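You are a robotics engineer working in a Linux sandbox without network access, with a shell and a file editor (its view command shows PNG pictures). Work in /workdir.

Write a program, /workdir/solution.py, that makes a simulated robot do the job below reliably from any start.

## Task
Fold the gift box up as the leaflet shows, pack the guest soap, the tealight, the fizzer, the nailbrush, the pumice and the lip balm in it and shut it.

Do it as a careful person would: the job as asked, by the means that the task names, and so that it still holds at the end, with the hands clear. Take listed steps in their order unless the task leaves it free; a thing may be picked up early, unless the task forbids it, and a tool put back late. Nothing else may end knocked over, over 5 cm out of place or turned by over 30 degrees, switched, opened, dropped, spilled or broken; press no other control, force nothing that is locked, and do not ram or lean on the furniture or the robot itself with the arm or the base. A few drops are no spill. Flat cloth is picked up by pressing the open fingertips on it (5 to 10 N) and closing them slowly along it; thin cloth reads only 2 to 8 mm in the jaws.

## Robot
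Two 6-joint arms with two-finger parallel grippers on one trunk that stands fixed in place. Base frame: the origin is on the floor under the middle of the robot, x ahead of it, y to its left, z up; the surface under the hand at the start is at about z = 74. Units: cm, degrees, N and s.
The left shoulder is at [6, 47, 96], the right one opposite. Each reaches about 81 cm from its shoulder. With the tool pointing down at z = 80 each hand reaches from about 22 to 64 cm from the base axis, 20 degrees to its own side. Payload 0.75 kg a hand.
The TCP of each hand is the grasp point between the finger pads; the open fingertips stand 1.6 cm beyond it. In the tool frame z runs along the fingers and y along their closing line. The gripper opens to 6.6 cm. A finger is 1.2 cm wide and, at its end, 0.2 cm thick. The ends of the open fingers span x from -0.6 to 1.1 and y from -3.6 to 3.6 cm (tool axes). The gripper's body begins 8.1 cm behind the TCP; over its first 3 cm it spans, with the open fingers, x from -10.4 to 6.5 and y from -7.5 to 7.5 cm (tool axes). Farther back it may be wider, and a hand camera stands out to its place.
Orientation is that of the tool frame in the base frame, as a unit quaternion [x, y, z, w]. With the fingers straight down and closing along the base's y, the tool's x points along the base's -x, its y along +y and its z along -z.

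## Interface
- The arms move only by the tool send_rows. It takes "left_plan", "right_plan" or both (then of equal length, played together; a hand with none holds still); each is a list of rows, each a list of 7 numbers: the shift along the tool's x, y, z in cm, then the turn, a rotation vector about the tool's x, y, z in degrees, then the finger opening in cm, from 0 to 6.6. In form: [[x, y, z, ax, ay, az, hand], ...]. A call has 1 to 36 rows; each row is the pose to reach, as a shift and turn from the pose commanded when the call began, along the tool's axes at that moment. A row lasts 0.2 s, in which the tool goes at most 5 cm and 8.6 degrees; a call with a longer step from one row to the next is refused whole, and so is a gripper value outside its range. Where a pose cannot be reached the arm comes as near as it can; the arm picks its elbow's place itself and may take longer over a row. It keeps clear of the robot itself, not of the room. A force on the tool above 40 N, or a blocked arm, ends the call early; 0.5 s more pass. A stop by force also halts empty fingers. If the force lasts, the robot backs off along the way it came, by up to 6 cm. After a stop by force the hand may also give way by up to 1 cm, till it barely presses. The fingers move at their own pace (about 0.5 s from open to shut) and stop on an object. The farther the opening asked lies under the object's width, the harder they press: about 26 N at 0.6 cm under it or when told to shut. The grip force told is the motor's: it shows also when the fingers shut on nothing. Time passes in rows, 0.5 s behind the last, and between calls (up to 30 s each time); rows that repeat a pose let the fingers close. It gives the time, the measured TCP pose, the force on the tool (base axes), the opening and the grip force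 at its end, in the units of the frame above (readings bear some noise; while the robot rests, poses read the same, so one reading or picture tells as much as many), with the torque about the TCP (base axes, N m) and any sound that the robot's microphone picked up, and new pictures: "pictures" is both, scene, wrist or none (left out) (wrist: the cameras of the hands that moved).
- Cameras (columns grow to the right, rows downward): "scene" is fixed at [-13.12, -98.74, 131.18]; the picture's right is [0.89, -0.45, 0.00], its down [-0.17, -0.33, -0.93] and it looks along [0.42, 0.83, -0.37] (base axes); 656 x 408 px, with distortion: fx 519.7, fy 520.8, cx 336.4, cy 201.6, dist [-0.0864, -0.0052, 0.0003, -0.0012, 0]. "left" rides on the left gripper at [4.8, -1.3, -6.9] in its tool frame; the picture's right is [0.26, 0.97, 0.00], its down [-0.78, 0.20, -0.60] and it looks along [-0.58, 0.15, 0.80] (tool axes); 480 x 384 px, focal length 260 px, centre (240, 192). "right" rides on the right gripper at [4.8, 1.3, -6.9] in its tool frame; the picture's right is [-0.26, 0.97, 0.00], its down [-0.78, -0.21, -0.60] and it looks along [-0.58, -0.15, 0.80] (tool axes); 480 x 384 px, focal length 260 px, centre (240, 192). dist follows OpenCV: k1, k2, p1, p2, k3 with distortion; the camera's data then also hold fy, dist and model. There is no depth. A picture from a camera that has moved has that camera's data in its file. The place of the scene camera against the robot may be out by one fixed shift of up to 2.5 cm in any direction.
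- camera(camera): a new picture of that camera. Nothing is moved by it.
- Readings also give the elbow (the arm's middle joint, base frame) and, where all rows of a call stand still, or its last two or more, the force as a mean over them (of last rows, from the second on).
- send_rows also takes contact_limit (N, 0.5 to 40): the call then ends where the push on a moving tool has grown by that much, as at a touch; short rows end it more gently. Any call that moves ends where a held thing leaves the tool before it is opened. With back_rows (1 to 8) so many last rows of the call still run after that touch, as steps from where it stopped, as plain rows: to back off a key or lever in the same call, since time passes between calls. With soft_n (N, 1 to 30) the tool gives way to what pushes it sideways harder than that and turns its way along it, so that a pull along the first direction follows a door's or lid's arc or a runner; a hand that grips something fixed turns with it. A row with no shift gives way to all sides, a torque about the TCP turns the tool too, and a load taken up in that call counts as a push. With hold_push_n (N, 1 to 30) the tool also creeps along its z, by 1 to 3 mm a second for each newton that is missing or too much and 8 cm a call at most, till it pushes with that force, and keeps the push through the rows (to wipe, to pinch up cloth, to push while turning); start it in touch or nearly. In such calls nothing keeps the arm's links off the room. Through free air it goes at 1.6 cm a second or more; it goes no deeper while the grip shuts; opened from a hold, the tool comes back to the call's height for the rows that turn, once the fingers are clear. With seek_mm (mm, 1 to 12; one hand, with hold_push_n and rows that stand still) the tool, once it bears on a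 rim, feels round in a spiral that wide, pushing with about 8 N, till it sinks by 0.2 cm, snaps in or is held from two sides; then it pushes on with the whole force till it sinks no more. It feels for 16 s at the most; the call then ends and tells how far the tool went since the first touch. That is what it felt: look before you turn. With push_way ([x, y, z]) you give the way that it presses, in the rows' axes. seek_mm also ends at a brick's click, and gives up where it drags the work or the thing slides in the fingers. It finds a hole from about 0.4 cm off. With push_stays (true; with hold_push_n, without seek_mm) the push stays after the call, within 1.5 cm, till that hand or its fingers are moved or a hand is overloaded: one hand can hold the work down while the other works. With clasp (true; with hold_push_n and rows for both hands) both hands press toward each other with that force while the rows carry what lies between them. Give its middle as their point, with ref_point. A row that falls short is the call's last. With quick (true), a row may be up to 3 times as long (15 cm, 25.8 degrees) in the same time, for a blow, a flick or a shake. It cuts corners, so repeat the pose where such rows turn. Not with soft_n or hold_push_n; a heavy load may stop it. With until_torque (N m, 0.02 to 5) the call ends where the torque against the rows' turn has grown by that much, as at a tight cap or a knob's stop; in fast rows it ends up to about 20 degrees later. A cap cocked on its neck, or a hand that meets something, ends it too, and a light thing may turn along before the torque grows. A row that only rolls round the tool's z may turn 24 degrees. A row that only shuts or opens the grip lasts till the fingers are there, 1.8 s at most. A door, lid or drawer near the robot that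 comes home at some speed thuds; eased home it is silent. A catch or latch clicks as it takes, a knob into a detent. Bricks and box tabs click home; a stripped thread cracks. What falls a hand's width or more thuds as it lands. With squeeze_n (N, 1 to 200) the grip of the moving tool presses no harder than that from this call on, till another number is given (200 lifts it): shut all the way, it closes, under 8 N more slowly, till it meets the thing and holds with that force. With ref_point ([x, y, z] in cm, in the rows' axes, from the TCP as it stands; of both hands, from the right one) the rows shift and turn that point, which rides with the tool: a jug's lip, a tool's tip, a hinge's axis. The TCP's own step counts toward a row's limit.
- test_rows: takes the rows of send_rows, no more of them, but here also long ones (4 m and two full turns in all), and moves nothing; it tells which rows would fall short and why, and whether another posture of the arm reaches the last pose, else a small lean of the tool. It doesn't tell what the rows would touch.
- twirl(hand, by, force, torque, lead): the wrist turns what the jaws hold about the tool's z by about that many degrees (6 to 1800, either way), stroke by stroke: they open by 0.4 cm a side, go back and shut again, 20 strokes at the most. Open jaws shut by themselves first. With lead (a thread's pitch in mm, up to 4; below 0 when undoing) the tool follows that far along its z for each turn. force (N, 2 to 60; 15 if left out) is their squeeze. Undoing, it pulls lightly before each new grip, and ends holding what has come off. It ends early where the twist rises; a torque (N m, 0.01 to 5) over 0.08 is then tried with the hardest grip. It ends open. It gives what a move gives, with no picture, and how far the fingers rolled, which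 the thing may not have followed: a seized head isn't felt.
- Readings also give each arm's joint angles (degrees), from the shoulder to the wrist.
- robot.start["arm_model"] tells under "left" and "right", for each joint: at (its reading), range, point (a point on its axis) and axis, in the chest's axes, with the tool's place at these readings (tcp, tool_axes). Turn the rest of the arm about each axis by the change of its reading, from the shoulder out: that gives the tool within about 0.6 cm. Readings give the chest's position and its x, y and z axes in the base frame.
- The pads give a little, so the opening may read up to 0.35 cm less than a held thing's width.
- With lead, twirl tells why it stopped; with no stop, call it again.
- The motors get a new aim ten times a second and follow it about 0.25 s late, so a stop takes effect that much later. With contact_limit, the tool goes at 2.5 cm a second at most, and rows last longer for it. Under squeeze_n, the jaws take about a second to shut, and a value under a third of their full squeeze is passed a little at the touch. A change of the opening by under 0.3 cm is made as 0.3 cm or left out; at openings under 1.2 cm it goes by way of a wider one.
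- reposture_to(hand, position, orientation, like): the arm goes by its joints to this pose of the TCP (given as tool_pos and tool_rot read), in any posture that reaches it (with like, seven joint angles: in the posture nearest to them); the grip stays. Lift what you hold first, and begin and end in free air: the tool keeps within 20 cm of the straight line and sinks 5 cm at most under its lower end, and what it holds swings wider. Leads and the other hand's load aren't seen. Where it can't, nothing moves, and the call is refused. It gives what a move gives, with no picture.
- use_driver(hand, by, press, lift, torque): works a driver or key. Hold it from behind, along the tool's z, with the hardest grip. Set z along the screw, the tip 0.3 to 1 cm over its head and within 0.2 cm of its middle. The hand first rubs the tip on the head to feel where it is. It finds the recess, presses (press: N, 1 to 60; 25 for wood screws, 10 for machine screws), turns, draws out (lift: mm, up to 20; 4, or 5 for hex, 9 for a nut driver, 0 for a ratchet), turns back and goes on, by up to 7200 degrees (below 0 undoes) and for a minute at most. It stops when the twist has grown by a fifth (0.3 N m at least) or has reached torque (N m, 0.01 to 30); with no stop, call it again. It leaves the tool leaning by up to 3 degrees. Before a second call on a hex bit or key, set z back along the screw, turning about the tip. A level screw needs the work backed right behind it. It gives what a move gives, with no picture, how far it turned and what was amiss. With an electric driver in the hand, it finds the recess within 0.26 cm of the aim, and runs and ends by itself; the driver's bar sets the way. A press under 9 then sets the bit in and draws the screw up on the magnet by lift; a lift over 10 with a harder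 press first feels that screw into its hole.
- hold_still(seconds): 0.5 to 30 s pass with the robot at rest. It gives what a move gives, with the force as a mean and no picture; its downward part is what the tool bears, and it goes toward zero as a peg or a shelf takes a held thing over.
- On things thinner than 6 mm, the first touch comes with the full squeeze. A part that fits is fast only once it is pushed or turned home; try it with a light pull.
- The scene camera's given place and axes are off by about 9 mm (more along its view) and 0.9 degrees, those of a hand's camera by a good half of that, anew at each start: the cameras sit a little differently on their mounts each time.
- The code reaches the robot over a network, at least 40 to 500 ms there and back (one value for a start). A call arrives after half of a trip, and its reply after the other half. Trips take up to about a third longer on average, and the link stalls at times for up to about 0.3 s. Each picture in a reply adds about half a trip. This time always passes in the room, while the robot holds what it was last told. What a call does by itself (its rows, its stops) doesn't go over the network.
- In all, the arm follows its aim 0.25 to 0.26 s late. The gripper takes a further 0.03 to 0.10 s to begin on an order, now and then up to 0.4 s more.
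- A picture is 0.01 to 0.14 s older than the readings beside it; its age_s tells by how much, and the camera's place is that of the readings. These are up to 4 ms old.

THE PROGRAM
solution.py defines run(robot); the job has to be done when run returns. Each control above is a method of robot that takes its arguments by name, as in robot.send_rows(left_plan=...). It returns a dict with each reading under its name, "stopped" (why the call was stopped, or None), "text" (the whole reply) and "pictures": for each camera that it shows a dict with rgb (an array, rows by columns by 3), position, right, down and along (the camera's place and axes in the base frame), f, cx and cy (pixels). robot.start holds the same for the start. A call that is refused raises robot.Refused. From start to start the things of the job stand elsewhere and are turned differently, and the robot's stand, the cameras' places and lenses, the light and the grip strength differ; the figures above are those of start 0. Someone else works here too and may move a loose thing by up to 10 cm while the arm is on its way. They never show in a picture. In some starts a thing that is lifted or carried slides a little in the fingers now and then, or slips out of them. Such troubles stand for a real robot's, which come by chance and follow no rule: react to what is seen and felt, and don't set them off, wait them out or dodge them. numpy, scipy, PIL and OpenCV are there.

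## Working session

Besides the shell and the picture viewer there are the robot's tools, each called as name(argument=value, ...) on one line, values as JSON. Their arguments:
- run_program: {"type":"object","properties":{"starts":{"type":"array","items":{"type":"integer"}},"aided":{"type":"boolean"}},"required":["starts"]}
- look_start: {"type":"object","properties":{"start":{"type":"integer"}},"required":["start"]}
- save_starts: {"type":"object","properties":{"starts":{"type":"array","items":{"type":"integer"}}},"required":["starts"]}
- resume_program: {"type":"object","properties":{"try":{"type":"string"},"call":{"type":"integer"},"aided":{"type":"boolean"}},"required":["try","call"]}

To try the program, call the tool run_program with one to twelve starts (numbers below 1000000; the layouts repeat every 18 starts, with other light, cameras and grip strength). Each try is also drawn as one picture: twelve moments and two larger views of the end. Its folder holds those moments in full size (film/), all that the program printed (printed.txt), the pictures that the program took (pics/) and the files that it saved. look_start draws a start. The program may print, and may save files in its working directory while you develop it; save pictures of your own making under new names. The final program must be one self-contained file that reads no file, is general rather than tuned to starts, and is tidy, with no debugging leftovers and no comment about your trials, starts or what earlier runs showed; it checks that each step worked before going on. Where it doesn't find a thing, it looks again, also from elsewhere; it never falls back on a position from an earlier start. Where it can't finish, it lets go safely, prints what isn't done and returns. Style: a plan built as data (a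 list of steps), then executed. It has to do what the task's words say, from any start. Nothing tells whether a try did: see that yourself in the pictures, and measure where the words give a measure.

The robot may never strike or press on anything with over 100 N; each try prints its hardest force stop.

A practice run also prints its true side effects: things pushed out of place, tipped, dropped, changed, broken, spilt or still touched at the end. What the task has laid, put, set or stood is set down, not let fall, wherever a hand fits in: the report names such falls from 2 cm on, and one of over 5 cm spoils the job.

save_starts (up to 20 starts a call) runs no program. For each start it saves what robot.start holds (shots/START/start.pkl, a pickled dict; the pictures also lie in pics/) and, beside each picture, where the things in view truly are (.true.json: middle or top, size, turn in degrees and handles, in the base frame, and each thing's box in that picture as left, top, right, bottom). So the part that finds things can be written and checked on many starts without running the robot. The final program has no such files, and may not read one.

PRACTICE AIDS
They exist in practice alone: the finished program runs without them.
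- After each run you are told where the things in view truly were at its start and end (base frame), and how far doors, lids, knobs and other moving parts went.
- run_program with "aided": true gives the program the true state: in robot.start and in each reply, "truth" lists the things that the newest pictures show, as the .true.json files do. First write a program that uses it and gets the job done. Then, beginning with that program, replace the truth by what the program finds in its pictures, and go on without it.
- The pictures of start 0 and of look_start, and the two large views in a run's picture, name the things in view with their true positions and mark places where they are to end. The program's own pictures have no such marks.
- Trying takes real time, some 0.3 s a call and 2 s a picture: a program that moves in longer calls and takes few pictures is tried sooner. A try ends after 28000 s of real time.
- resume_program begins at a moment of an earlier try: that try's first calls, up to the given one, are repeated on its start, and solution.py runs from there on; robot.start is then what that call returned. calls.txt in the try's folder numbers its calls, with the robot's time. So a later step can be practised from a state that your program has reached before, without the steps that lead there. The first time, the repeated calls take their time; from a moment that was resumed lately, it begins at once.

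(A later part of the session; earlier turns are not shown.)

View /workdir/v/b.png

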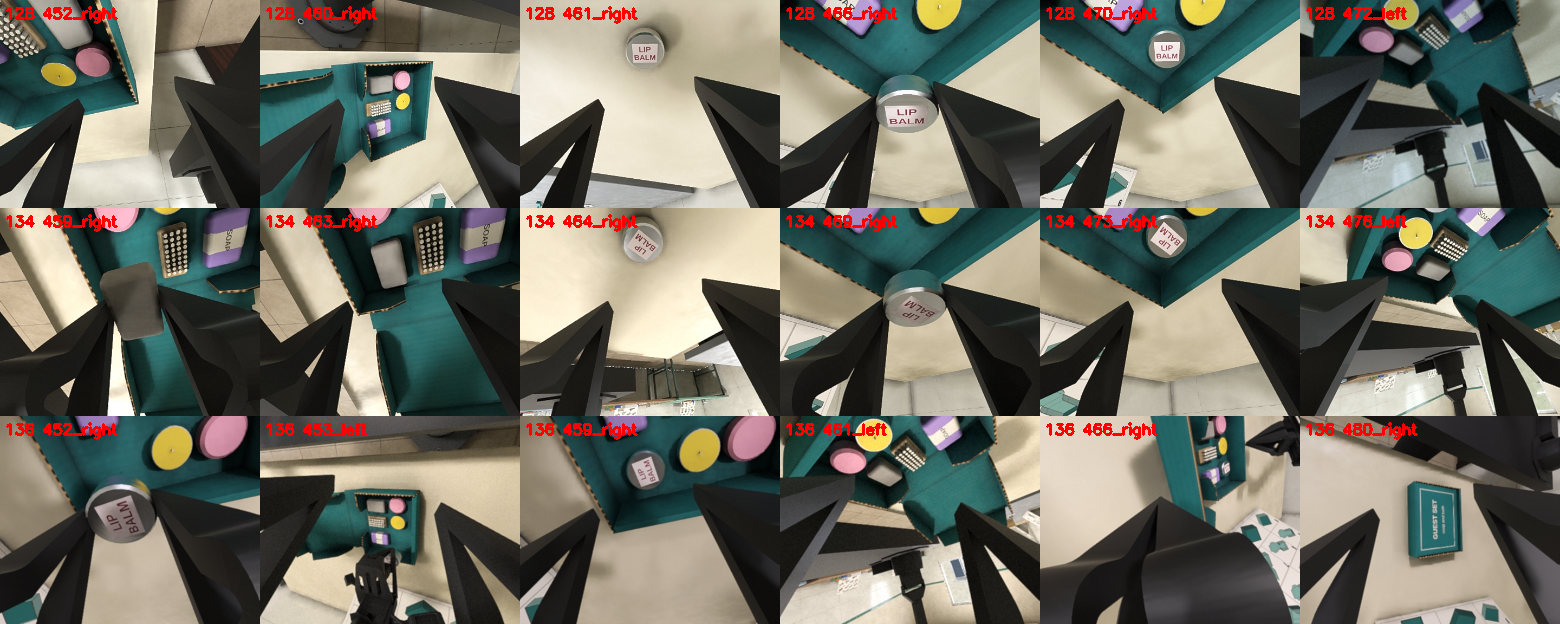

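View /workdir/runs/080_start141/film.png

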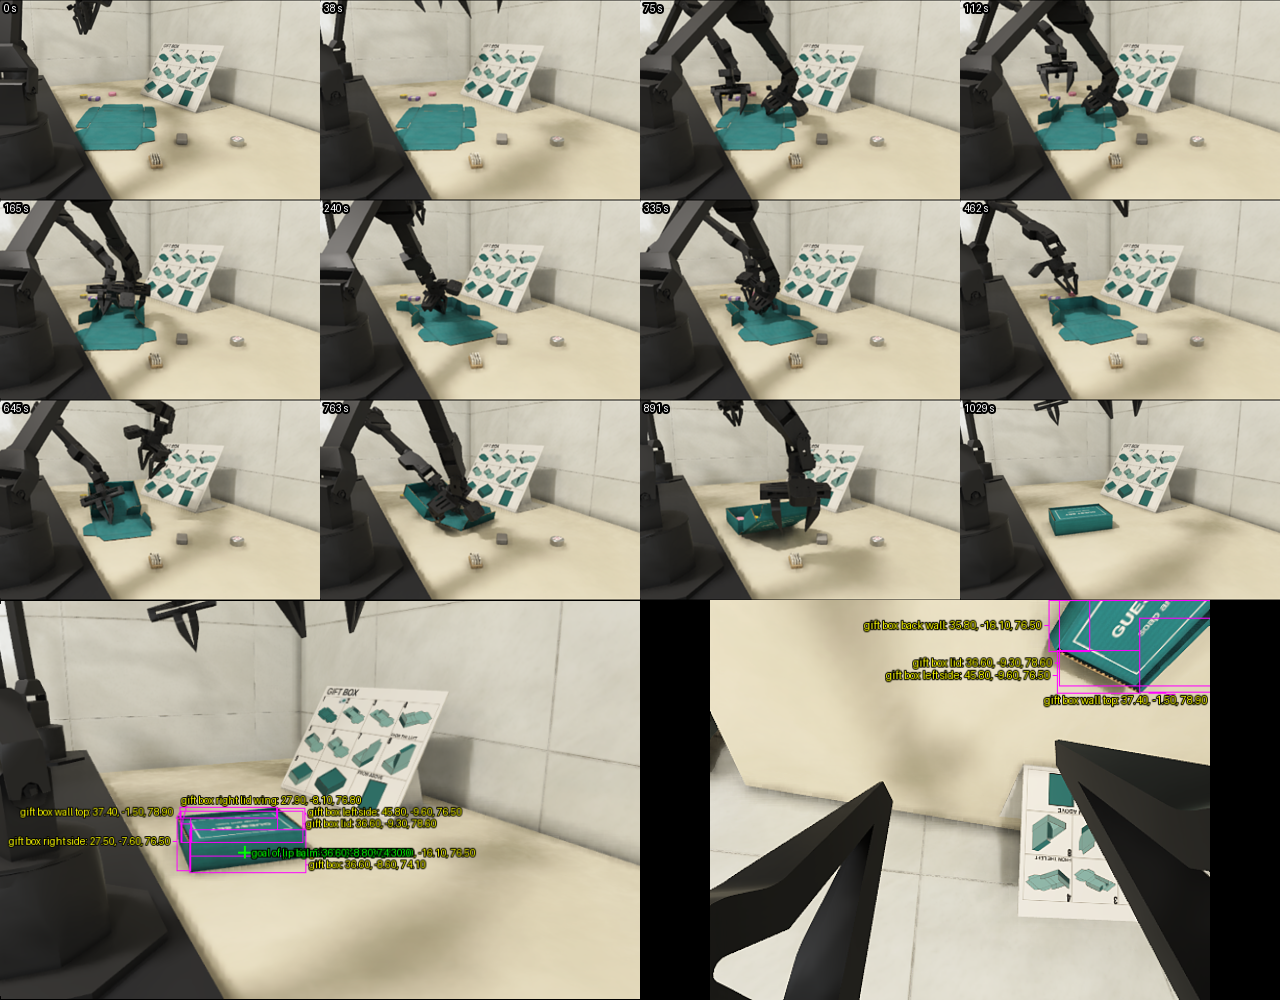

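```bash
cd /workdir; python - <<'E'
import glob,cv2,numpy as np
t=[]
for d in sorted(glob.glob('runs/080_start*')):
    q=sorted(glob.glob(d+'/film/*.png'))[-1]
    im=cv2.resize(cv2.imread(q),(400,250)); cv2.putText(im,d.split('start')[1],(4,20),0,0.7,(0,0,255),2); t.append(im)
cv2.imwrite('v/a.png',np.vstack([np.hstack(t[i:i+4]) for i in range(0,12,4)]))
E
ls runs/080_start131; head -c 600 runs/080_start131/calls.txt; for s in 131 132; do echo; echo $s; grep -n "squeeze_n" runs/080_start$s/calls.txt | cut -c1-220 | head -8; done
```

```text
calls.txt
film
film.png
pics
printed.txt
solution.py
1 1.2 s reposture_to
2 2.1 s reposture_to
3 6.0 s send_rows
4 8.1 s send_rows
5 10.6 s send_rows
6 14.0 s send_rows
7 17.1 s send_rows
8 20.6 s send_rows
9 23.7 s send_rows
10 28.2 s send_rows
11 29.9 s send_rows
12 32.7 s send_rows
13 35.2 s send_rows
14 37.4 s send_rows
15 39.0 s send_rows
16 42.0 s send_rows
17 45.0 s send_rows
18 47.0 s send_rows
19 48.6 s send_rows
20 57.4 s send_rows
21 59.1 s send_rows
22 60.8 s send_rows
23 62.6 s send_rows
24 65.7 s send_rows
25 67.6 s send_rows
26 69.1 s send_rows
27 71.7 s send_rows
28 76.2 s send_rows
29 78.7 s send_rows
30 81.1 s send_rows
31 83.4
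131

132
```

View /workdir/v/a.png

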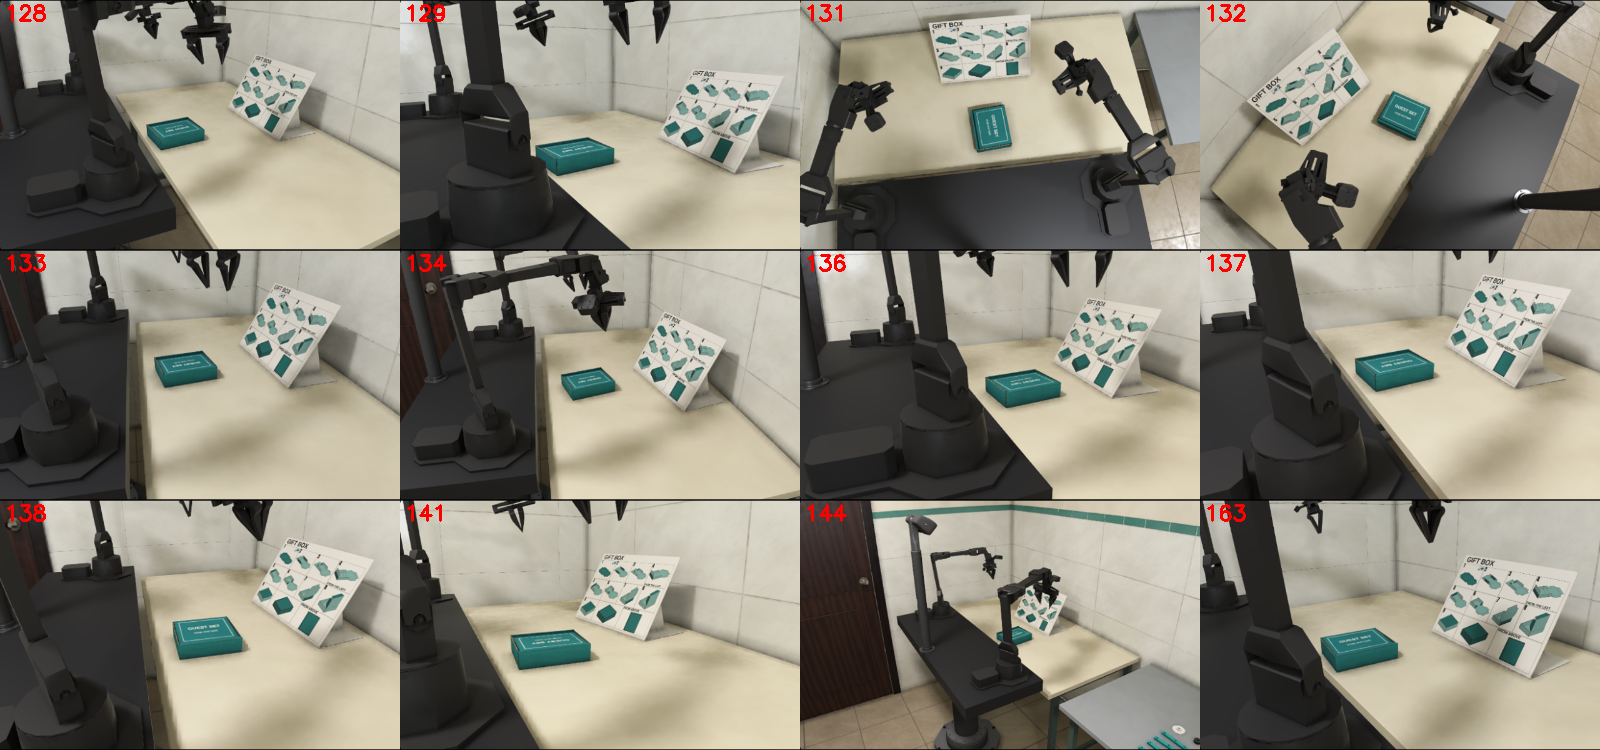

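run_program(starts=[145,142,148,153,157,158,161,162,164,169,172,174])

```text
start 145: the program ran to its end; ended at 1275 s after 472 calls; force stops 0; side effects: none; picture: runs/081_start145/film.png
truly, at the start (base frame, cm): gift box middle [49.9, -15.4, 74.1], turned 14.0 degrees; guest soap middle [50.5, 25.0, 74.9], turned -20.0 degrees; gift box inside top [49.9, -15.2, 74.3], turned 14.0 degrees; tealight middle [46.1, 35.4, 74.8], turned 77.0 degrees; fizzer middle [36.5, 26.5, 74.9], turned -120.0 degrees; nailbrush middle [55.9, -49.7, 74.9], turned -102.0 degrees; pumice middle [34.2, -39.6, 74.9], turned -78.0 degrees; lip balm middle [56.6, -39.7, 74.9], turned 109.0 degrees; gift box left front ear middle [41.2, -27.8, 74.1], turned to -0.0 degrees (shut 90.0, open 0.0); gift box lid flap middle [43.1, 11.6, 74.1], turned to 0.0 degrees (shut 90.0, open 0.0); gift box wall top middle [53.0, -27.4, 74.1], turned to -0.0 degrees (shut 90.0, open 0.0); gift box left lid wing middle [35.0, 0.8, 74.1], turned to 0.0 degrees (shut 90.0, open 0.0); gift box front wall middle [52.3, -24.8, 74.1], turned to -0.0 degrees (shut 90.0, open 0.0); gift box inner wall middle [53.6, -30.0, 74.1], turned to 0.0 degrees (shut 90.0, open 0.0); gift box left side middle [38.8, -18.2, 74.1], turned to 0.0 degrees (shut 90.0, open 0.0); gift box lid middle [45.3, 3.1, 74.1], turned to 0.0 degrees (shut 90.0, open 0.0)
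truly, at the end (base frame, cm): gift box inside top [38.0, -2.7, 74.3], turned -7.0 degrees; gift box wall top middle [37.2, -9.9, 78.9], turned to 81.2 degrees (shut 90.0, open 0.0); gift box front wall middle [37.1, -10.2, 76.5], turned to 89.5 degrees (shut 90.0, open 0.0); gift box inner wall middle [37.2, -9.5, 76.6], turned to 97.8 degrees (shut 90.0, open 0.0); gift box back wall middle [38.9, 4.6, 76.5], turned to 87.5 degrees (shut 90.0, open 0.0); gift box lid middle [38.1, -2.1, 78.5], turned to 95.2 degrees (shut 90.0, open 0.0); gift box right side middle [47.0, -3.9, 76.5], turned to 91.6 degrees (shut 90.0, open 0.0)
truly, parts that move: gift box left front ear turns from 90 (shut) to 0 (open) degrees: -0 at the start, -78.9 to 165.6 on the way, 89.6 at the end; gift box lid flap turns from 90 (shut) to 0 (open) degrees: 0 at the start, 0 to 122.7 on the way, 84.4 at the end; gift box wall top turns from 90 (shut) to 0 (open) degrees: -0 at the start, -0.1 to 98.4 on the way, 81.2 at the end; gift box left lid wing turns from 90 (shut) to 0 (open) degrees: 0 at the start, 0 to 172 on the way, 92.1 at the end; gift box front wall turns from 90 (shut) to 0 (open) degrees: -0 at the start, -0 to 90.6 on the way, 89.5 at the end; gift box inner wall turns from 90 (shut) to 0 (open) degrees: 0 at the start, 0 to 109.4 on the way, 97.8 at the end; gift box left side turns from 90 (shut) to 0 (open) degrees: 0 at the start, 0 to 161 on the way, 89.8 at the end; gift box lid turns from 90 (shut) to 0 (open) degrees: 0 at the start, -0.7 to 95.2 on the way, 95.2 at the end
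Trying to pack the tealight: the tealight is not in the fingers.
The box is folded, packed and shut.

start 142: the program ran to its end; ended at 1015 s after 426 calls; force stops 0; side effects: none; picture: runs/081_start142/film.png
truly, at the start (base frame, cm): gift box middle [42.5, -7.0, 74.1], turned -145.0 degrees; guest soap middle [44.1, 22.3, 74.9], turned -138.0 degrees; gift box inside top [42.6, -7.2, 74.3], turned -145.0 degrees; tealight middle [34.6, 26.3, 74.8], turned -81.0 degrees; fizzer middle [51.4, 32.5, 74.9], turned -140.0 degrees; nailbrush middle [47.4, -39.9, 74.9], turned 39.0 degrees; pumice middle [62.2, -36.7, 74.9], turned -79.0 degrees; lip balm middle [41.1, -49.8, 74.9], turned -123.0 degrees; gift box inner wall middle [33.9, 5.4, 74.1], turned to 0.0 degrees (shut 90.0, open 0.0); gift box right back ear middle [38.5, -21.6, 74.1], turned to 0.0 degrees (shut 90.0, open 0.0); gift box wall top middle [35.4, 3.2, 74.1], turned to -0.0 degrees (shut 90.0, open 0.0); gift box right lid wing middle [44.8, -28.9, 74.1], turned to 0.0 degrees (shut 90.0, open 0.0); gift box front wall middle [36.9, 1.0, 74.1], turned to -0.0 degrees (shut 90.0, open 0.0); gift box left front ear middle [46.3, 7.7, 74.1], turned to -0.0 degrees (shut 90.0, open 0.0); gift box right side middle [33.0, -13.6, 74.1], turned to 0.0 degrees (shut 90.0, open 0.0); gift box back wall middle [48.0, -15.1, 74.1], turned to -0.0 degrees (shut 90.0, open 0.0)
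truly, at the end (base frame, cm): gift box middle [37.3, -6.9, 74.1], turned -175.0 degrees; guest soap middle [42.2, -9.4, 75.2], turned 95.0 degrees; gift box inside top [37.3, -7.1, 74.3], turned -175.0 degrees; tealight middle [36.1, -4.4, 75.1], turned 163.0 degrees; fizzer middle [32.2, -4.7, 75.2], turned -167.0 degrees; nailbrush middle [37.5, -9.8, 75.2], turned -85.0 degrees; pumice middle [33.0, -10.0, 75.2], turned -86.0 degrees; lip balm middle [41.5, -3.8, 75.2], turned 91.0 degrees; gift box back wall middle [38.0, -14.4, 76.5], turned to 87.5 degrees (shut 90.0, open 0.0); gift box left back ear middle [44.4, -13.5, 76.5], turned to 89.4 degrees (shut 90.0, open 0.0); gift box right back ear middle [31.5, -14.6, 76.5], turned to 89.4 degrees (shut 90.0, open 0.0); gift box lid middle [37.4, -7.6, 78.5], turned to 95.2 degrees (shut 90.0, open 0.0); gift box left lid wing middle [46.0, -6.7, 76.7], turned to 91.2 degrees (shut 90.0, open 0.0); gift box right lid wing middle [28.7, -8.2, 76.7], turned to 91.2 degrees (shut 90.0, open 0.0); gift box left side middle [46.5, -6.2, 76.5], turned to 89.7 degrees (shut 90.0, open 0.0); gift box right side middle [28.2, -7.7, 76.5], turned to 90.0 degrees (shut 90.0, open 0.0)
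truly, parts that move: gift box inner wall turns from 90 (shut) to 0 (open) degrees: 0 at the start, -0.1 to 109.5 on the way, 99.1 at the end; gift box right back ear turns from 90 (shut) to 0 (open) degrees: 0 at the start, -78.9 to 168.4 on the way, 89.4 at the end; gift box wall top turns from 90 (shut) to 0 (open) degrees: -0 at the start, -0.4 to 98.7 on the way, 79.9 at the end; gift box right lid wing turns from 90 (shut) to 0 (open) degrees: 0 at the start, 0 to 172 on the way, 91.2 at the end; gift box front wall turns from 90 (shut) to 0 (open) degrees: -0 at the start, -0 to 90.6 on the way, 89.5 at the end; gift box left front ear turns from 90 (shut) to 0 (open) degrees: -0 at the start, -78.9 to 170.6 on the way, 89.6 at the end; gift box right side turns from 90 (shut) to 0 (open) degrees: 0 at the start, 0 to 161.8 on the way, 90 at the end; gift box back wall turns from 90 (shut) to 0 (open) degrees: -0 at the start, -0.4 to 90.5 on the way, 87.5 at the end
The box is folded, packed and shut.

start 148: the program ran to its end; ended at 1370 s after 538 calls; force stops 1, the hardest at 40 N; side effects: none; picture: runs/081_start148/film.png
truly, at the start (base frame, cm): gift box middle [48.7, -5.1, 74.1], turned -174.0 degrees; guest soap middle [62.9, 22.5, 74.9], turned 46.0 degrees; gift box inside top [48.7, -5.2, 74.3], turned -174.0 degrees; tealight middle [66.6, 14.6, 74.8], turned -96.0 degrees; fizzer middle [43.8, 25.6, 74.9], turned 82.0 degrees; nailbrush middle [58.7, -47.1, 74.9], turned 85.0 degrees; pumice middle [43.1, -41.0, 74.9], turned 12.0 degrees; lip balm middle [49.7, -43.4, 74.9], turned -87.0 degrees; gift box right lid wing middle [40.2, -25.3, 74.1], turned to 0.0 degrees (shut 90.0, open 0.0); gift box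 lid middle [50.6, -24.0, 74.1], turned to 0.0 degrees (shut 90.0, open 0.0); gift box lid flap middle [51.4, -32.7, 74.1], turned to 0.0 degrees (shut 90.0, open 0.0); gift box right back ear middle [38.2, -15.9, 74.1], turned to 0.0 degrees (shut 90.0, open 0.0); gift box back wall middle [49.7, -14.8, 74.1], turned to -0.0 degrees (shut 90.0, open 0.0); gift box left lid wing middle [61.0, -23.3, 74.1], turned to 0.0 degrees (shut 90.0, open 0.0); gift box right front ear middle [36.3, 3.8, 74.1], turned to -0.0 degrees (shut 90.0, open 0.0); gift box right side middle [37.2, -6.2, 74.1], turned to 0.0 degrees (shut 90.0, open 0.0)
truly, at the end (base frame, cm): gift box middle [42.8, -1.7, 74.1], turned -178.0 degrees; gift box inside top [42.8, -1.9, 74.3], turned -178.0 degrees; gift box back wall middle [43.1, -9.2, 76.5], turned to 88.1 degrees (shut 90.0, open 0.0); gift box wall top middle [42.6, 5.4, 78.9], turned to 80.1 degrees (shut 90.0, open 0.0); gift box front wall middle [42.5, 5.7, 76.5], turned to 89.5 degrees (shut 90.0, open 0.0); gift box inner wall middle [42.6, 5.0, 76.7], turned to 98.9 degrees (shut 90.0, open 0.0); gift box lid middle [42.9, -2.4, 78.5], turned to 94.6 degrees (shut 90.0, open 0.0); gift box lid flap middle [42.6, 4.5, 76.3], turned to 85.2 degrees (shut 90.0, open 0.0); gift box right side middle [33.7, -2.1, 76.5], turned to 89.6 degrees (shut 90.0, open 0.0)
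truly, parts that move: gift box right lid wing turns from 90 (shut) to 0 (open) degrees: 0 at the start, 0 to 172 on the way, 91.9 at the end; gift box lid turns from 90 (shut) to 0 (open) degrees: 0 at the start, -0.5 to 94.6 on the way, 94.6 at the end; gift box lid flap turns from 90 (shut) to 0 (open) degrees: 0 at the start, 0 to 128.4 on the way, 85.2 at the end; gift box right back ear turns from 90 (shut) to 0 (open) degrees: 0 at the start, -78.9 to 155.4 on the way, 89.4 at the end; gift box back wall turns from 90 (shut) to 0 (open) degrees: -0 at the start, -0.4 to 90.5 on the way, 88.1 at the end; gift box left lid wing turns from 90 (shut) to 0 (open) degrees: 0 at the start, 0 to 172 on the way, 90.1 at the end; gift box right front ear turns from 90 (shut) to 0 (open) degrees: -0 at the start, -78.9 to 165 on the way, 89.6 at the end; gift box right side turns from 90 (shut) to 0 (open) degrees: 0 at the start, -0.3 to 161.6 on the way, 89.6 at the end
Trying to fold the far wing of the lid: stopped in row 5 (left hand): the force on the tool passed its limit at 40 N (the readings are from after the stop); the commanded pose is now the measured one.
Trying to fold the far wing of the lid: the left wing stays flat.
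The box is folded, packed and shut.

start 153: the program ran to its end; ended at 1259 s after 475 calls; force stops 0; side effects: none; picture: runs/081_start153/film.png
truly, at the start (base frame, cm): gift box middle [44.5, -4.4, 74.1], turned 3.0 degrees; guest soap middle [66.4, 21.2, 74.9], turned 10.0 degrees; gift box inside top [44.5, -4.3, 74.3], turned 3.0 degrees; tealight middle [25.5, 22.1, 74.8], turned 41.0 degrees; fizzer middle [30.2, 35.8, 74.9], turned -24.0 degrees; nailbrush middle [48.6, -41.5, 74.9], turned -21.0 degrees; pumice middle [46.7, -35.0, 74.9], turned 10.0 degrees; lip balm middle [56.9, -35.1, 74.9], turned 30.0 degrees; gift box left lid wing middle [32.9, 14.3, 74.1], turned to 0.0 degrees (shut 90.0, open 0.0); gift box left back ear middle [32.4, 4.6, 74.1], turned to 0.0 degrees (shut 90.0, open 0.0); gift box lid middle [43.4, 14.6, 74.1], turned to 0.0 degrees (shut 90.0, open 0.0); gift box back wall middle [43.9, 5.3, 74.1], turned to -0.0 degrees (shut 90.0, open 0.0); gift box lid flap middle [42.9, 23.4, 74.1], turned to 0.0 degrees (shut 90.0, open 0.0); gift box left side middle [33.0, -5.1, 74.1], turned to 0.0 degrees (shut 90.0, open 0.0); gift box left front ear middle [33.6, -15.1, 74.1], turned to -0.0 degrees (shut 90.0, open 0.0); gift box inner wall middle [45.3, -19.5, 74.1], turned to 0.0 degrees (shut 90.0, open 0.0)
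truly, at the end (base frame, cm): gift box inside top [36.8, -7.8, 74.3], turned -2.0 degrees; gift box wall top middle [36.5, -15.0, 78.9], turned to 81.4 degrees (shut 90.0, open 0.0); gift box front wall middle [36.5, -15.4, 76.5], turned to 89.5 degrees (shut 90.0, open 0.0); gift box inner wall middle [36.5, -14.6, 76.6], turned to 97.7 degrees (shut 90.0, open 0.0); gift box lid middle [36.8, -7.2, 78.5], turned to 95.2 degrees (shut 90.0, open 0.0); gift box right side middle [45.9, -8.3, 76.5], turned to 90.8 degrees (shut 90.0, open 0.0); gift box left side middle [27.7, -7.6, 76.5], turned to 90.7 degrees (shut 90.0, open 0.0)
truly, parts that move: gift box left lid wing turns from 90 (shut) to 0 (open) degrees: 0 at the start, 0 to 172 on the way, 88.3 at the end; gift box left back ear turns from 90 (shut) to 0 (open) degrees: 0 at the start, -78.9 to 172 on the way, 89.4 at the end; gift box lid turns from 90 (shut) to 0 (open) degrees: 0 at the start, -0.5 to 95.2 on the way, 95.2 at the end; gift box back wall turns from 90 (shut) to 0 (open) degrees: -0 at the start, -0 to 90.5 on the way, 87.5 at the end; gift box lid flap turns from 90 (shut) to 0 (open) degrees: 0 at the start, 0 to 125.2 on the way, 84.4 at the end; gift box left side turns from 90 (shut) to 0 (open) degrees: 0 at the start, 0 to 161.2 on the way, 90.7 at the end; gift box left front ear turns from 90 (shut) to 0 (open) degrees: -0 at the start, -78.9 to 167.4 on the way, 89.6 at the end; gift box inner wall turns from 90 (shut) to 0 (open) degrees: 0 at the start, -0.4 to 109.5 on the way, 97.7 at the end
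Trying to turn in the left back ear: a hand fell short of its path.
The box is folded, packed and shut.

start 157: the program ran to its end; ended at 1180 s after 549 calls; force stops 0; side effects: none; picture: runs/081_start157/film.png
truly, at the start (base frame, cm): gift box middle [47.9, 3.4, 74.1], turned 160.0 degrees; guest soap middle [40.4, 25.6, 74.9], turned -45.0 degrees; gift box inside top [47.8, 3.2, 74.3], turned 160.0 degrees; tealight middle [42.7, 32.4, 74.8], turned 81.0 degrees; fizzer middle [59.2, 23.1, 74.9], turned 1.0 degrees; nailbrush middle [66.3, -44.6, 74.9], turned 17.0 degrees; pumice middle [68.4, -20.2, 74.9], turned 47.0 degrees; lip balm middle [66.2, -36.1, 74.9], turned 142.0 degrees; gift box right lid wing middle [31.4, -11.2, 74.1], turned to 0.0 degrees (shut 90.0, open 0.0); gift box lid middle [41.3, -14.5, 74.1], turned to -0.0 degrees (shut 90.0, open 0.0); gift box right back ear middle [33.7, -1.8, 74.1], turned to 0.0 degrees (shut 90.0, open 0.0); gift box lid flap middle [38.3, -22.8, 74.1], turned to 0.0 degrees (shut 90.0, open 0.0); gift box back wall middle [44.5, -5.8, 74.1], turned to -0.0 degrees (shut 90.0, open 0.0); gift box right side middle [37.1, 7.3, 74.1], turned to 0.0 degrees (shut 90.0, open 0.0); gift box left lid wing middle [51.1, -18.4, 74.1], turned to 0.0 degrees (shut 90.0, open 0.0); gift box right front ear middle [40.5, 16.7, 74.1], turned to -0.0 degrees (shut 90.0, open 0.0)
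truly, at the end (base frame, cm): gift box middle [43.6, 5.5, 74.2], turned 172.0 degrees; guest soap middle [40.5, 25.5, 74.9], turned -44.0 degrees; gift box inside top [43.5, 5.3, 74.3], turned 172.0 degrees; tealight middle [42.7, 32.4, 74.8], turned 81.0 degrees; fizzer middle [59.2, 23.1, 74.9], turned 1.0 degrees; nailbrush middle [66.3, -44.6, 74.9], turned 17.0 degrees; pumice middle [68.4, -20.2, 74.9], turned 47.0 degrees; lip balm middle [66.2, -36.1, 74.9], turned 142.0 degrees; gift box inner wall middle [44.7, 13.6, 79.3], turned to 77.8 degrees (shut 90.0, open 0.0); gift box wall top middle [45.0, 15.7, 78.2], turned to 29.6 degrees (shut 90.0, open 0.0); gift box lid flap middle [39.7, -22.1, 74.2], turned to 0.0 degrees (shut 90.0, open 0.0); gift box right front ear middle [38.5, 13.4, 76.4], turned to 88.6 degrees (shut 90.0, open 0.0); gift box front wall middle [44.8, 14.2, 76.0], turned to 52.3 degrees (shut 90.0, open 0.0); gift box lid middle [40.9, -13.4, 74.2], turned to -0.0 degrees (shut 90.0, open 0.0); gift box left front ear middle [50.7, 11.7, 76.5], turned to 88.2 degrees (shut 90.0, open 0.0); gift box left lid wing middle [51.3, -15.1, 74.2], turned to 0.0 degrees (shut 90.0, open 0.0)
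truly, parts that move: gift box right lid wing turns from 90 (shut) to 0 (open) degrees: 0 at the start, 0 to 0 on the way, 0 at the end; gift box lid turns from 90 (shut) to 0 (open) degrees: -0 at the start, -0.1 to -0 on the way, -0 at the end; gift box right back ear turns from 90 (shut) to 0 (open) degrees: 0 at the start, -78.9 to 0 on the way, -43.4 at the end; gift box lid flap turns from 90 (shut) to 0 (open) degrees: 0 at the start, 0 to 0 on the way, 0 at the end; gift box back wall turns from 90 (shut) to 0 (open) degrees: -0 at the start, -0 to 0.1 on the way, 0 at the end; gift box right side turns from 90 (shut) to 0 (open) degrees: 0 at the start, 0 to 161.3 on the way, 91.9 at the end; gift box left lid wing turns from 90 (shut) to 0 (open) degrees: 0 at the start, 0 to 0.1 on the way, 0 at the end; gift box right front ear turns from 90 (shut) to 0 (open) degrees: -0 at the start, -78.9 to 167.4 on the way, 88.6 at the end
Trying to roll the front wall over and lock it: the tabs do not click in.
Trying to roll the front wall over and lock it: the tabs do not click in.
Trying to roll the front wall over and lock it: the tabs do not click in.
Trying to roll the front wall over and lock it: the tabs jam on the base.
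Trying to roll the front wall over and lock it: the tabs jam on the base.
Trying to roll the front wall over and lock it: the tabs do not click in.
Trying to roll the front wall over and lock it: the tabs jam on the base.
Trying to roll the front wall over and lock it: the tabs jam on the base.
Trying to roll the front wall over and lock it: the tabs do not click in.
Not done: roll the front wall over and lock it; turn in the left back ear; turn in the right back ear; raise the back wall; fold the far wing of the lid; fold the flap of the lid; fold the near wing of the lid; set the box on its base; pack the guest soap; pack the tealight; pack the fizzer; pack the nailbrush; pack the pumice; pack the lip balm; shut the lid.

start 158: the program ran to its end; ended at 1146 s after 473 calls; force stops 0; side effects: none; picture: runs/081_start158/film.png
truly, at the start (base frame, cm): gift box middle [45.6, 9.4, 74.1], turned 164.0 degrees; guest soap middle [55.0, 50.1, 74.9], turned -63.0 degrees; gift box inside top [45.5, 9.2, 74.3], turned 164.0 degrees; tealight middle [59.1, 28.1, 74.8], turned 160.0 degrees; fizzer middle [45.0, 35.1, 74.9], turned -40.0 degrees; nailbrush middle [53.5, -43.7, 74.9], turned 31.0 degrees; pumice middle [74.4, -30.0, 74.9], turned -125.0 degrees; lip balm middle [37.3, -35.9, 74.9], turned 52.0 degrees; gift box lid flap middle [37.8, -17.4, 74.1], turned to 0.0 degrees (shut 90.0, open 0.0); gift box right lid wing middle [30.1, -6.3, 74.1], turned to 0.0 degrees (shut 90.0, open 0.0); gift box lid middle [40.3, -8.9, 74.1], turned to 0.0 degrees (shut 90.0, open 0.0); gift box right back ear middle [31.8, 3.2, 74.1], turned to 0.0 degrees (shut 90.0, open 0.0); gift box left lid wing middle [50.3, -12.1, 74.1], turned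 to 0.0 degrees (shut 90.0, open 0.0); gift box back wall middle [42.9, 0.0, 74.1], turned to -0.0 degrees (shut 90.0, open 0.0); gift box right front ear middle [37.3, 22.1, 74.1], turned to -0.0 degrees (shut 90.0, open 0.0); gift box right side middle [34.5, 12.6, 74.1], turned to 0.0 degrees (shut 90.0, open 0.0)
truly, at the end (base frame, cm): gift box middle [38.1, -7.1, 74.1], turned -173.0 degrees; guest soap middle [42.9, -9.5, 75.2], turned 99.0 degrees; gift box inside top [38.1, -7.3, 74.3], turned -173.0 degrees; tealight middle [36.5, -4.4, 75.1], turned -75.0 degrees; fizzer middle [32.0, -4.8, 75.2], turned -80.0 degrees; nailbrush middle [38.1, -9.8, 75.2], turned -84.0 degrees; pumice middle [33.4, -10.4, 75.2], turned -83.0 degrees; lip balm middle [41.9, -3.6, 75.2], turned -1.0 degrees; gift box back wall middle [39.0, -14.6, 76.5], turned to 87.5 degrees (shut 90.0, open 0.0); gift box right back ear middle [32.6, -15.0, 76.5], turned to 89.4 degrees (shut 90.0, open 0.0); gift box left back ear middle [45.4, -13.4, 76.4], turned to 89.5 degrees (shut 90.0, open 0.0); gift box lid middle [38.2, -7.8, 78.5], turned to 95.2 degrees (shut 90.0, open 0.0); gift box right lid wing middle [29.6, -8.7, 76.7], turned to 91.0 degrees (shut 90.0, open 0.0); gift box left lid wing middle [46.8, -6.5, 76.7], turned to 90.7 degrees (shut 90.0, open 0.0); gift box right side middle [29.0, -8.3, 76.5], turned to 90.2 degrees (shut 90.0, open 0.0); gift box left side middle [47.1, -6.0, 76.5], turned to 91.6 degrees (shut 90.0, open 0.0)
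truly, parts that move: gift box lid flap turns from 90 (shut) to 0 (open) degrees: 0 at the start, 0 to 121.9 on the way, 84.4 at the end; gift box right lid wing turns from 90 (shut) to 0 (open) degrees: 0 at the start, 0 to 172 on the way, 91 at the end; gift box lid turns from 90 (shut) to 0 (open) degrees: 0 at the start, -0.4 to 95.2 on the way, 95.2 at the end; gift box right back ear turns from 90 (shut) to 0 (open) degrees: 0 at the start, -78.9 to 166.8 on the way, 89.4 at the end; gift box left lid wing turns from 90 (shut) to 0 (open) degrees: 0 at the start, 0 to 172 on the way, 90.7 at the end; gift box back wall turns from 90 (shut) to 0 (open) degrees: -0 at the start, -0.3 to 90.5 on the way, 87.5 at the end; gift box right front ear turns from 90 (shut) to 0 (open) degrees: -0 at the start, -78.9 to 171.9 on the way, 89.6 at the end; gift box right side turns from 90 (shut) to 0 (open) degrees: 0 at the start, 0 to 161.8 on the way, 90.2 at the end
Trying to pack the guest soap: the guest soap is not in the fingers.
The box is folded, packed and shut.

start 161: the program ran to its end; ended at 1222 s after 439 calls; force stops 0; side effects: none; picture: runs/081_start161/film.png
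truly, at the start (base frame, cm): gift box middle [41.2, 0.0, 74.1], turned 38.0 degrees; guest soap middle [30.8, 36.6, 74.9], turned 43.0 degrees; gift box inside top [41.1, 0.1, 74.3], turned 38.0 degrees; tealight middle [45.9, 26.1, 74.8], turned 11.0 degrees; fizzer middle [51.4, 34.4, 74.9], turned -141.0 degrees; nailbrush middle [38.4, -30.1, 74.9], turned 36.0 degrees; pumice middle [49.7, -46.2, 74.9], turned -162.0 degrees; lip balm middle [48.0, -29.7, 74.9], turned -10.0 degrees; gift box lid middle [29.5, 15.0, 74.1], turned to -0.0 degrees (shut 90.0, open 0.0); gift box right lid wing middle [37.6, 21.7, 74.1], turned to 0.0 degrees (shut 90.0, open 0.0); gift box lid flap middle [24.1, 21.9, 74.1], turned to 0.0 degrees (shut 90.0, open 0.0); gift box back wall middle [35.2, 7.7, 74.1], turned to -0.0 degrees (shut 90.0, open 0.0); gift box right back ear middle [44.3, 14.7, 74.1], turned to 0.0 degrees (shut 90.0, open 0.0); gift box left lid wing middle [21.1, 8.8, 74.1], turned to 0.0 degrees (shut 90.0, open 0.0); gift box left back ear middle [26.2, 0.6, 74.1], turned to 0.0 degrees (shut 90.0, open 0.0); gift box left side middle [32.1, -7.1, 74.1], turned to 0.0 degrees (shut 90.0, open 0.0)
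truly, at the end (base frame, cm): gift box inside top [37.5, -8.4, 74.3], turned -3.0 degrees; gift box wall top middle [37.1, -15.7, 78.9], turned to 74.4 degrees (shut 90.0, open 0.0); gift box front wall middle [37.1, -16.0, 76.5], turned to 89.6 degrees (shut 90.0, open 0.0); gift box inner wall middle [37.1, -15.3, 76.7], turned to 104.4 degrees (shut 90.0, open 0.0); gift box lid middle [37.5, -7.9, 78.5], turned to 95.0 degrees (shut 90.0, open 0.0); gift box right side middle [46.6, -9.1, 76.5], turned to 89.7 degrees (shut 90.0, open 0.0); gift box left side middle [28.3, -8.1, 76.5], turned to 89.9 degrees (shut 90.0, open 0.0); leaflet middle [72.5, -16.8, 87.3], turned -85.0 degrees; gift box back wall middle [37.9, -1.1, 76.5], turned to 87.5 degrees (shut 90.0, open 0.0)
truly, parts that move: gift box lid turns from 90 (shut) to 0 (open) degrees: -0 at the start, -0.8 to 95 on the way, 95 at the end; gift box right lid wing turns from 90 (shut) to 0 (open) degrees: 0 at the start, 0 to 172 on the way, 93.5 at the end; gift box lid flap turns from 90 (shut) to 0 (open) degrees: 0 at the start, 0 to 124.4 on the way, 84.8 at the end; gift box back wall turns from 90 (shut) to 0 (open) degrees: -0 at the start, -0 to 90.5 on the way, 87.5 at the end; gift box right back ear turns from 90 (shut) to 0 (open) degrees: 0 at the start, -78.9 to 147.5 on the way, 89.4 at the end; gift box left lid wing turns from 90 (shut) to 0 (open) degrees: 0 at the start, 0 to 172 on the way, 93.4 at the end; gift box left back ear turns from 90 (shut) to 0 (open) degrees: 0 at the start, -78.9 to 172 on the way, 89.4 at the end; gift box left side turns from 90 (shut) to 0 (open) degrees: 0 at the start, 0 to 161.7 on the way, 89.9 at the end
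Trying to pack the guest soap: stopped in row 5 (left hand): the held thing left the tool; the commanded pose is now the measured one.
The box is folded, packed and shut.

start 162: the program ran to its end; ended at 1259 s after 463 calls; force stops 0; side effects: none; picture: runs/081_start162/film.png
truly, at the start (base frame, cm): gift box middle [42.5, 11.0, 74.1], turned 179.0 degrees; guest soap middle [32.1, 39.8, 74.9], turned -34.0 degrees; gift box inside top [42.5, 10.8, 74.3], turned 179.0 degrees; tealight middle [49.9, 47.4, 74.8], turned -75.0 degrees; fizzer middle [41.1, 34.4, 74.9], turned 77.0 degrees; nailbrush middle [54.8, -31.2, 74.9], turned 130.0 degrees; pumice middle [64.9, -18.9, 74.9], turned -116.0 degrees; lip balm middle [36.8, -27.7, 74.9], turned 26.0 degrees; gift box inner wall middle [42.7, 26.1, 74.1], turned to 0.0 degrees (shut 90.0, open 0.0); gift box wall top middle [42.7, 23.5, 74.1], turned to -0.0 degrees (shut 90.0, open 0.0); gift box front wall middle [42.7, 20.8, 74.1], turned to -0.0 degrees (shut 90.0, open 0.0); gift box left front ear middle [54.2, 20.8, 74.1], turned to -0.0 degrees (shut 90.0, open 0.0); gift box right front ear middle [31.2, 21.2, 74.1], turned to -0.0 degrees (shut 90.0, open 0.0); gift box right lid wing middle [31.8, -8.2, 74.1], turned to 0.0 degrees (shut 90.0, open 0.0); gift box left side middle [54.0, 10.9, 74.1], turned to 0.0 degrees (shut 90.0, open 0.0); gift box right back ear middle [30.9, 1.5, 74.1], turned to 0.0 degrees (shut 90.0, open 0.0)
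truly, at the end (base frame, cm): gift box middle [39.2, -0.2, 74.1], turned -177.0 degrees; guest soap middle [44.2, -3.3, 75.2], turned -88.0 degrees; gift box inside top [39.3, -0.4, 74.3], turned -177.0 degrees; tealight middle [38.1, 2.2, 75.1], turned 167.0 degrees; fizzer middle [33.9, 2.1, 75.2], turned 52.0 degrees; nailbrush middle [39.5, -3.5, 75.2], turned -88.0 degrees; pumice middle [34.5, -3.7, 75.2], turned -88.0 degrees; lip balm middle [43.6, 3.1, 75.2], turned -21.0 degrees; gift box wall top middle [38.9, 6.9, 78.9], turned to 80.1 degrees (shut 90.0, open 0.0); gift box back wall middle [39.7, -7.7, 76.5], turned to 87.5 degrees (shut 90.0, open 0.0); gift box front wall middle [38.8, 7.2, 76.5], turned to 89.5 degrees (shut 90.0, open 0.0); gift box left back ear middle [46.1, -7.0, 76.4], turned to 89.5 degrees (shut 90.0, open 0.0); gift box inner wall middle [38.9, 6.5, 76.7], turned to 98.9 degrees (shut 90.0, open 0.0); gift box lid middle [39.3, -0.9, 78.5], turned to 95.2 degrees (shut 90.0, open 0.0); leaflet middle [70.9, 12.7, 87.3], turned -88.0 degrees
truly, parts that move: gift box inner wall turns from 90 (shut) to 0 (open) degrees: 0 at the start, -1 to 109.6 on the way, 98.9 at the end; gift box wall top turns from 90 (shut) to 0 (open) degrees: -0 at the start, -1.4 to 98.5 on the way, 80.1 at the end; gift box front wall turns from 90 (shut) to 0 (open) degrees: -0 at the start, -0 to 90.6 on the way, 89.5 at the end; gift box left front ear turns from 90 (shut) to 0 (open) degrees: -0 at the start, -78.8 to 159.2 on the way, 89.6 at the end; gift box right front ear turns from 90 (shut) to 0 (open) degrees: -0 at the start, -78.9 to 165.6 on the way, 89.6 at the end; gift box right lid wing turns from 90 (shut) to 0 (open) degrees: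 0 at the start, 0 to 172 on the way, 93.8 at the end; gift box left side turns from 90 (shut) to 0 (open) degrees: 0 at the start, 0 to 160.9 on the way, 91.5 at the end; gift box right back ear turns from 90 (shut) to 0 (open) degrees: 0 at the start, -78.9 to 167.5 on the way, 89.4 at the end
Trying to pack the lip balm: the lip balm is not in the fingers.
The box is folded, packed and shut.

start 164: the program ran to its end; ended at 1052 s after 411 calls; force stops 0; side effects: none; picture: runs/081_start164/film.png
truly, at the start (base frame, cm): gift box middle [44.0, -4.9, 74.1], turned 172.0 degrees; guest soap middle [44.0, 30.3, 74.9], turned -146.0 degrees; gift box inside top [44.0, -5.1, 74.3], turned 172.0 degrees; tealight middle [43.7, 20.1, 74.8], turned 145.0 degrees; fizzer middle [55.6, 30.8, 74.9], turned -121.0 degrees; nailbrush middle [61.4, -27.0, 74.9], turned 167.0 degrees; pumice middle [54.0, -47.4, 74.9], turned -47.0 degrees; lip balm middle [44.0, -40.2, 74.9], turned 29.0 degrees; gift box right lid wing middle [30.9, -22.6, 74.1], turned to 0.0 degrees (shut 90.0, open 0.0); gift box lid middle [41.4, -23.8, 74.1], turned to 0.0 degrees (shut 90.0, open 0.0); gift box right back ear middle [31.3, -12.9, 74.1], turned to 0.0 degrees (shut 90.0, open 0.0); gift box back wall middle [42.7, -14.6, 74.1], turned to -0.0 degrees (shut 90.0, open 0.0); gift box lid flap middle [40.1, -32.5, 74.1], turned to 0.0 degrees (shut 90.0, open 0.0); gift box left lid wing middle [51.7, -25.5, 74.1], turned to 0.0 degrees (shut 90.0, open 0.0); gift box right side middle [32.6, -3.3, 74.1], turned to 0.0 degrees (shut 90.0, open 0.0); gift box left back ear middle [54.0, -16.2, 74.1], turned to 0.0 degrees (shut 90.0, open 0.0)
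truly, at the end (base frame, cm): gift box middle [37.3, -6.6, 74.1], turned -177.0 degrees; guest soap middle [41.9, -9.4, 75.2], turned 95.0 degrees; gift box inside top [37.3, -6.8, 74.3], turned -177.0 degrees; tealight middle [36.3, -3.9, 75.1], turned -31.0 degrees; fizzer middle [32.0, -4.3, 75.2], turned -177.0 degrees; nailbrush middle [37.1, -9.5, 75.2], turned -87.0 degrees; pumice middle [32.6, -9.8, 75.2], turned 94.0 degrees; lip balm middle [41.3, -3.5, 75.2], turned -131.0 degrees; gift box back wall middle [37.8, -14.1, 76.5], turned to 87.5 degrees (shut 90.0, open 0.0); gift box left back ear middle [44.2, -13.3, 76.4], turned to 89.5 degrees (shut 90.0, open 0.0); gift box right back ear middle [31.3, -14.1, 76.5], turned to 89.4 degrees (shut 90.0, open 0.0); gift box lid middle [37.4, -7.3, 78.5], turned to 95.2 degrees (shut 90.0, open 0.0); gift box left lid wing middle [46.0, -6.6, 76.7], turned to 92.0 degrees (shut 90.0, open 0.0); gift box left side middle [46.4, -6.1, 76.5], turned to 91.1 degrees (shut 90.0, open 0.0); gift box right lid wing middle [28.8, -7.7, 76.7], turned to 92.6 degrees (shut 90.0, open 0.0); gift box right side middle [28.2, -7.2, 76.5], turned to 89.7 degrees (shut 90.0, open 0.0)
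truly, parts that move: gift box right lid wing turns from 90 (shut) to 0 (open) degrees: 0 at the start, 0 to 172 on the way, 92.6 at the end; gift box lid turns from 90 (shut) to 0 (open) degrees: 0 at the start, -0.4 to 95.2 on the way, 95.2 at the end; gift box right back ear turns from 90 (shut) to 0 (open) degrees: 0 at the start, -78.9 to 164.1 on the way, 89.4 at the end; gift box back wall turns from 90 (shut) to 0 (open) degrees: -0 at the start, -0.3 to 90.5 on the way, 87.5 at the end; gift box lid flap turns from 90 (shut) to 0 (open) degrees: 0 at the start, 0 to 123.7 on the way, 84.5 at the end; gift box left lid wing turns from 90 (shut) to 0 (open) degrees: 0 at the start, 0 to 172 on the way, 92 at the end; gift box right side turns from 90 (shut) to 0 (open) degrees: 0 at the start, 0 to 161.3 on the way, 89.7 at the end; gift box left back ear turns from 90 (shut) to 0 (open) degrees: 0 at the start, -78.3 to 163.7 on the way, 89.5 at the end
Trying to fold the near wing of the lid: the box has moved.
The box is folded, packed and shut.

start 169: the program ran to its end; ended at 1161 s after 472 calls; force stops 0; side effects: none; picture: runs/081_start169/film.png
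truly, at the start (base frame, cm): gift box middle [42.9, -10.2, 74.1], turned -169.0 degrees; guest soap middle [48.2, 33.7, 74.9], turned -3.0 degrees; gift box inside top [42.9, -10.4, 74.3], turned -169.0 degrees; tealight middle [28.0, 13.8, 74.8], turned -135.0 degrees; fizzer middle [54.5, 21.5, 74.9], turned -2.0 degrees; nailbrush middle [58.4, -49.4, 74.9], turned 61.0 degrees; pumice middle [34.9, -50.9, 74.9], turned -84.0 degrees; lip balm middle [27.6, -30.3, 74.9], turned 52.0 degrees; gift box lid flap middle [48.4, -37.5, 74.1], turned to 0.0 degrees (shut 90.0, open 0.0); gift box lid middle [46.6, -28.9, 74.1], turned to 0.0 degrees (shut 90.0, open 0.0); gift box right lid wing middle [36.4, -31.2, 74.1], turned to 0.0 degrees (shut 90.0, open 0.0); gift box left lid wing middle [57.0, -27.1, 74.1], turned to 0.0 degrees (shut 90.0, open 0.0); gift box back wall middle [44.8, -19.8, 74.1], turned to -0.0 degrees (shut 90.0, open 0.0); gift box right back ear middle [33.5, -22.0, 74.1], turned to 0.0 degrees (shut 90.0, open 0.0); gift box right front ear middle [29.6, -2.7, 74.1], turned to -0.0 degrees (shut 90.0, open 0.0); gift box inner wall middle [39.9, 4.6, 74.1], turned to 0.0 degrees (shut 90.0, open 0.0)
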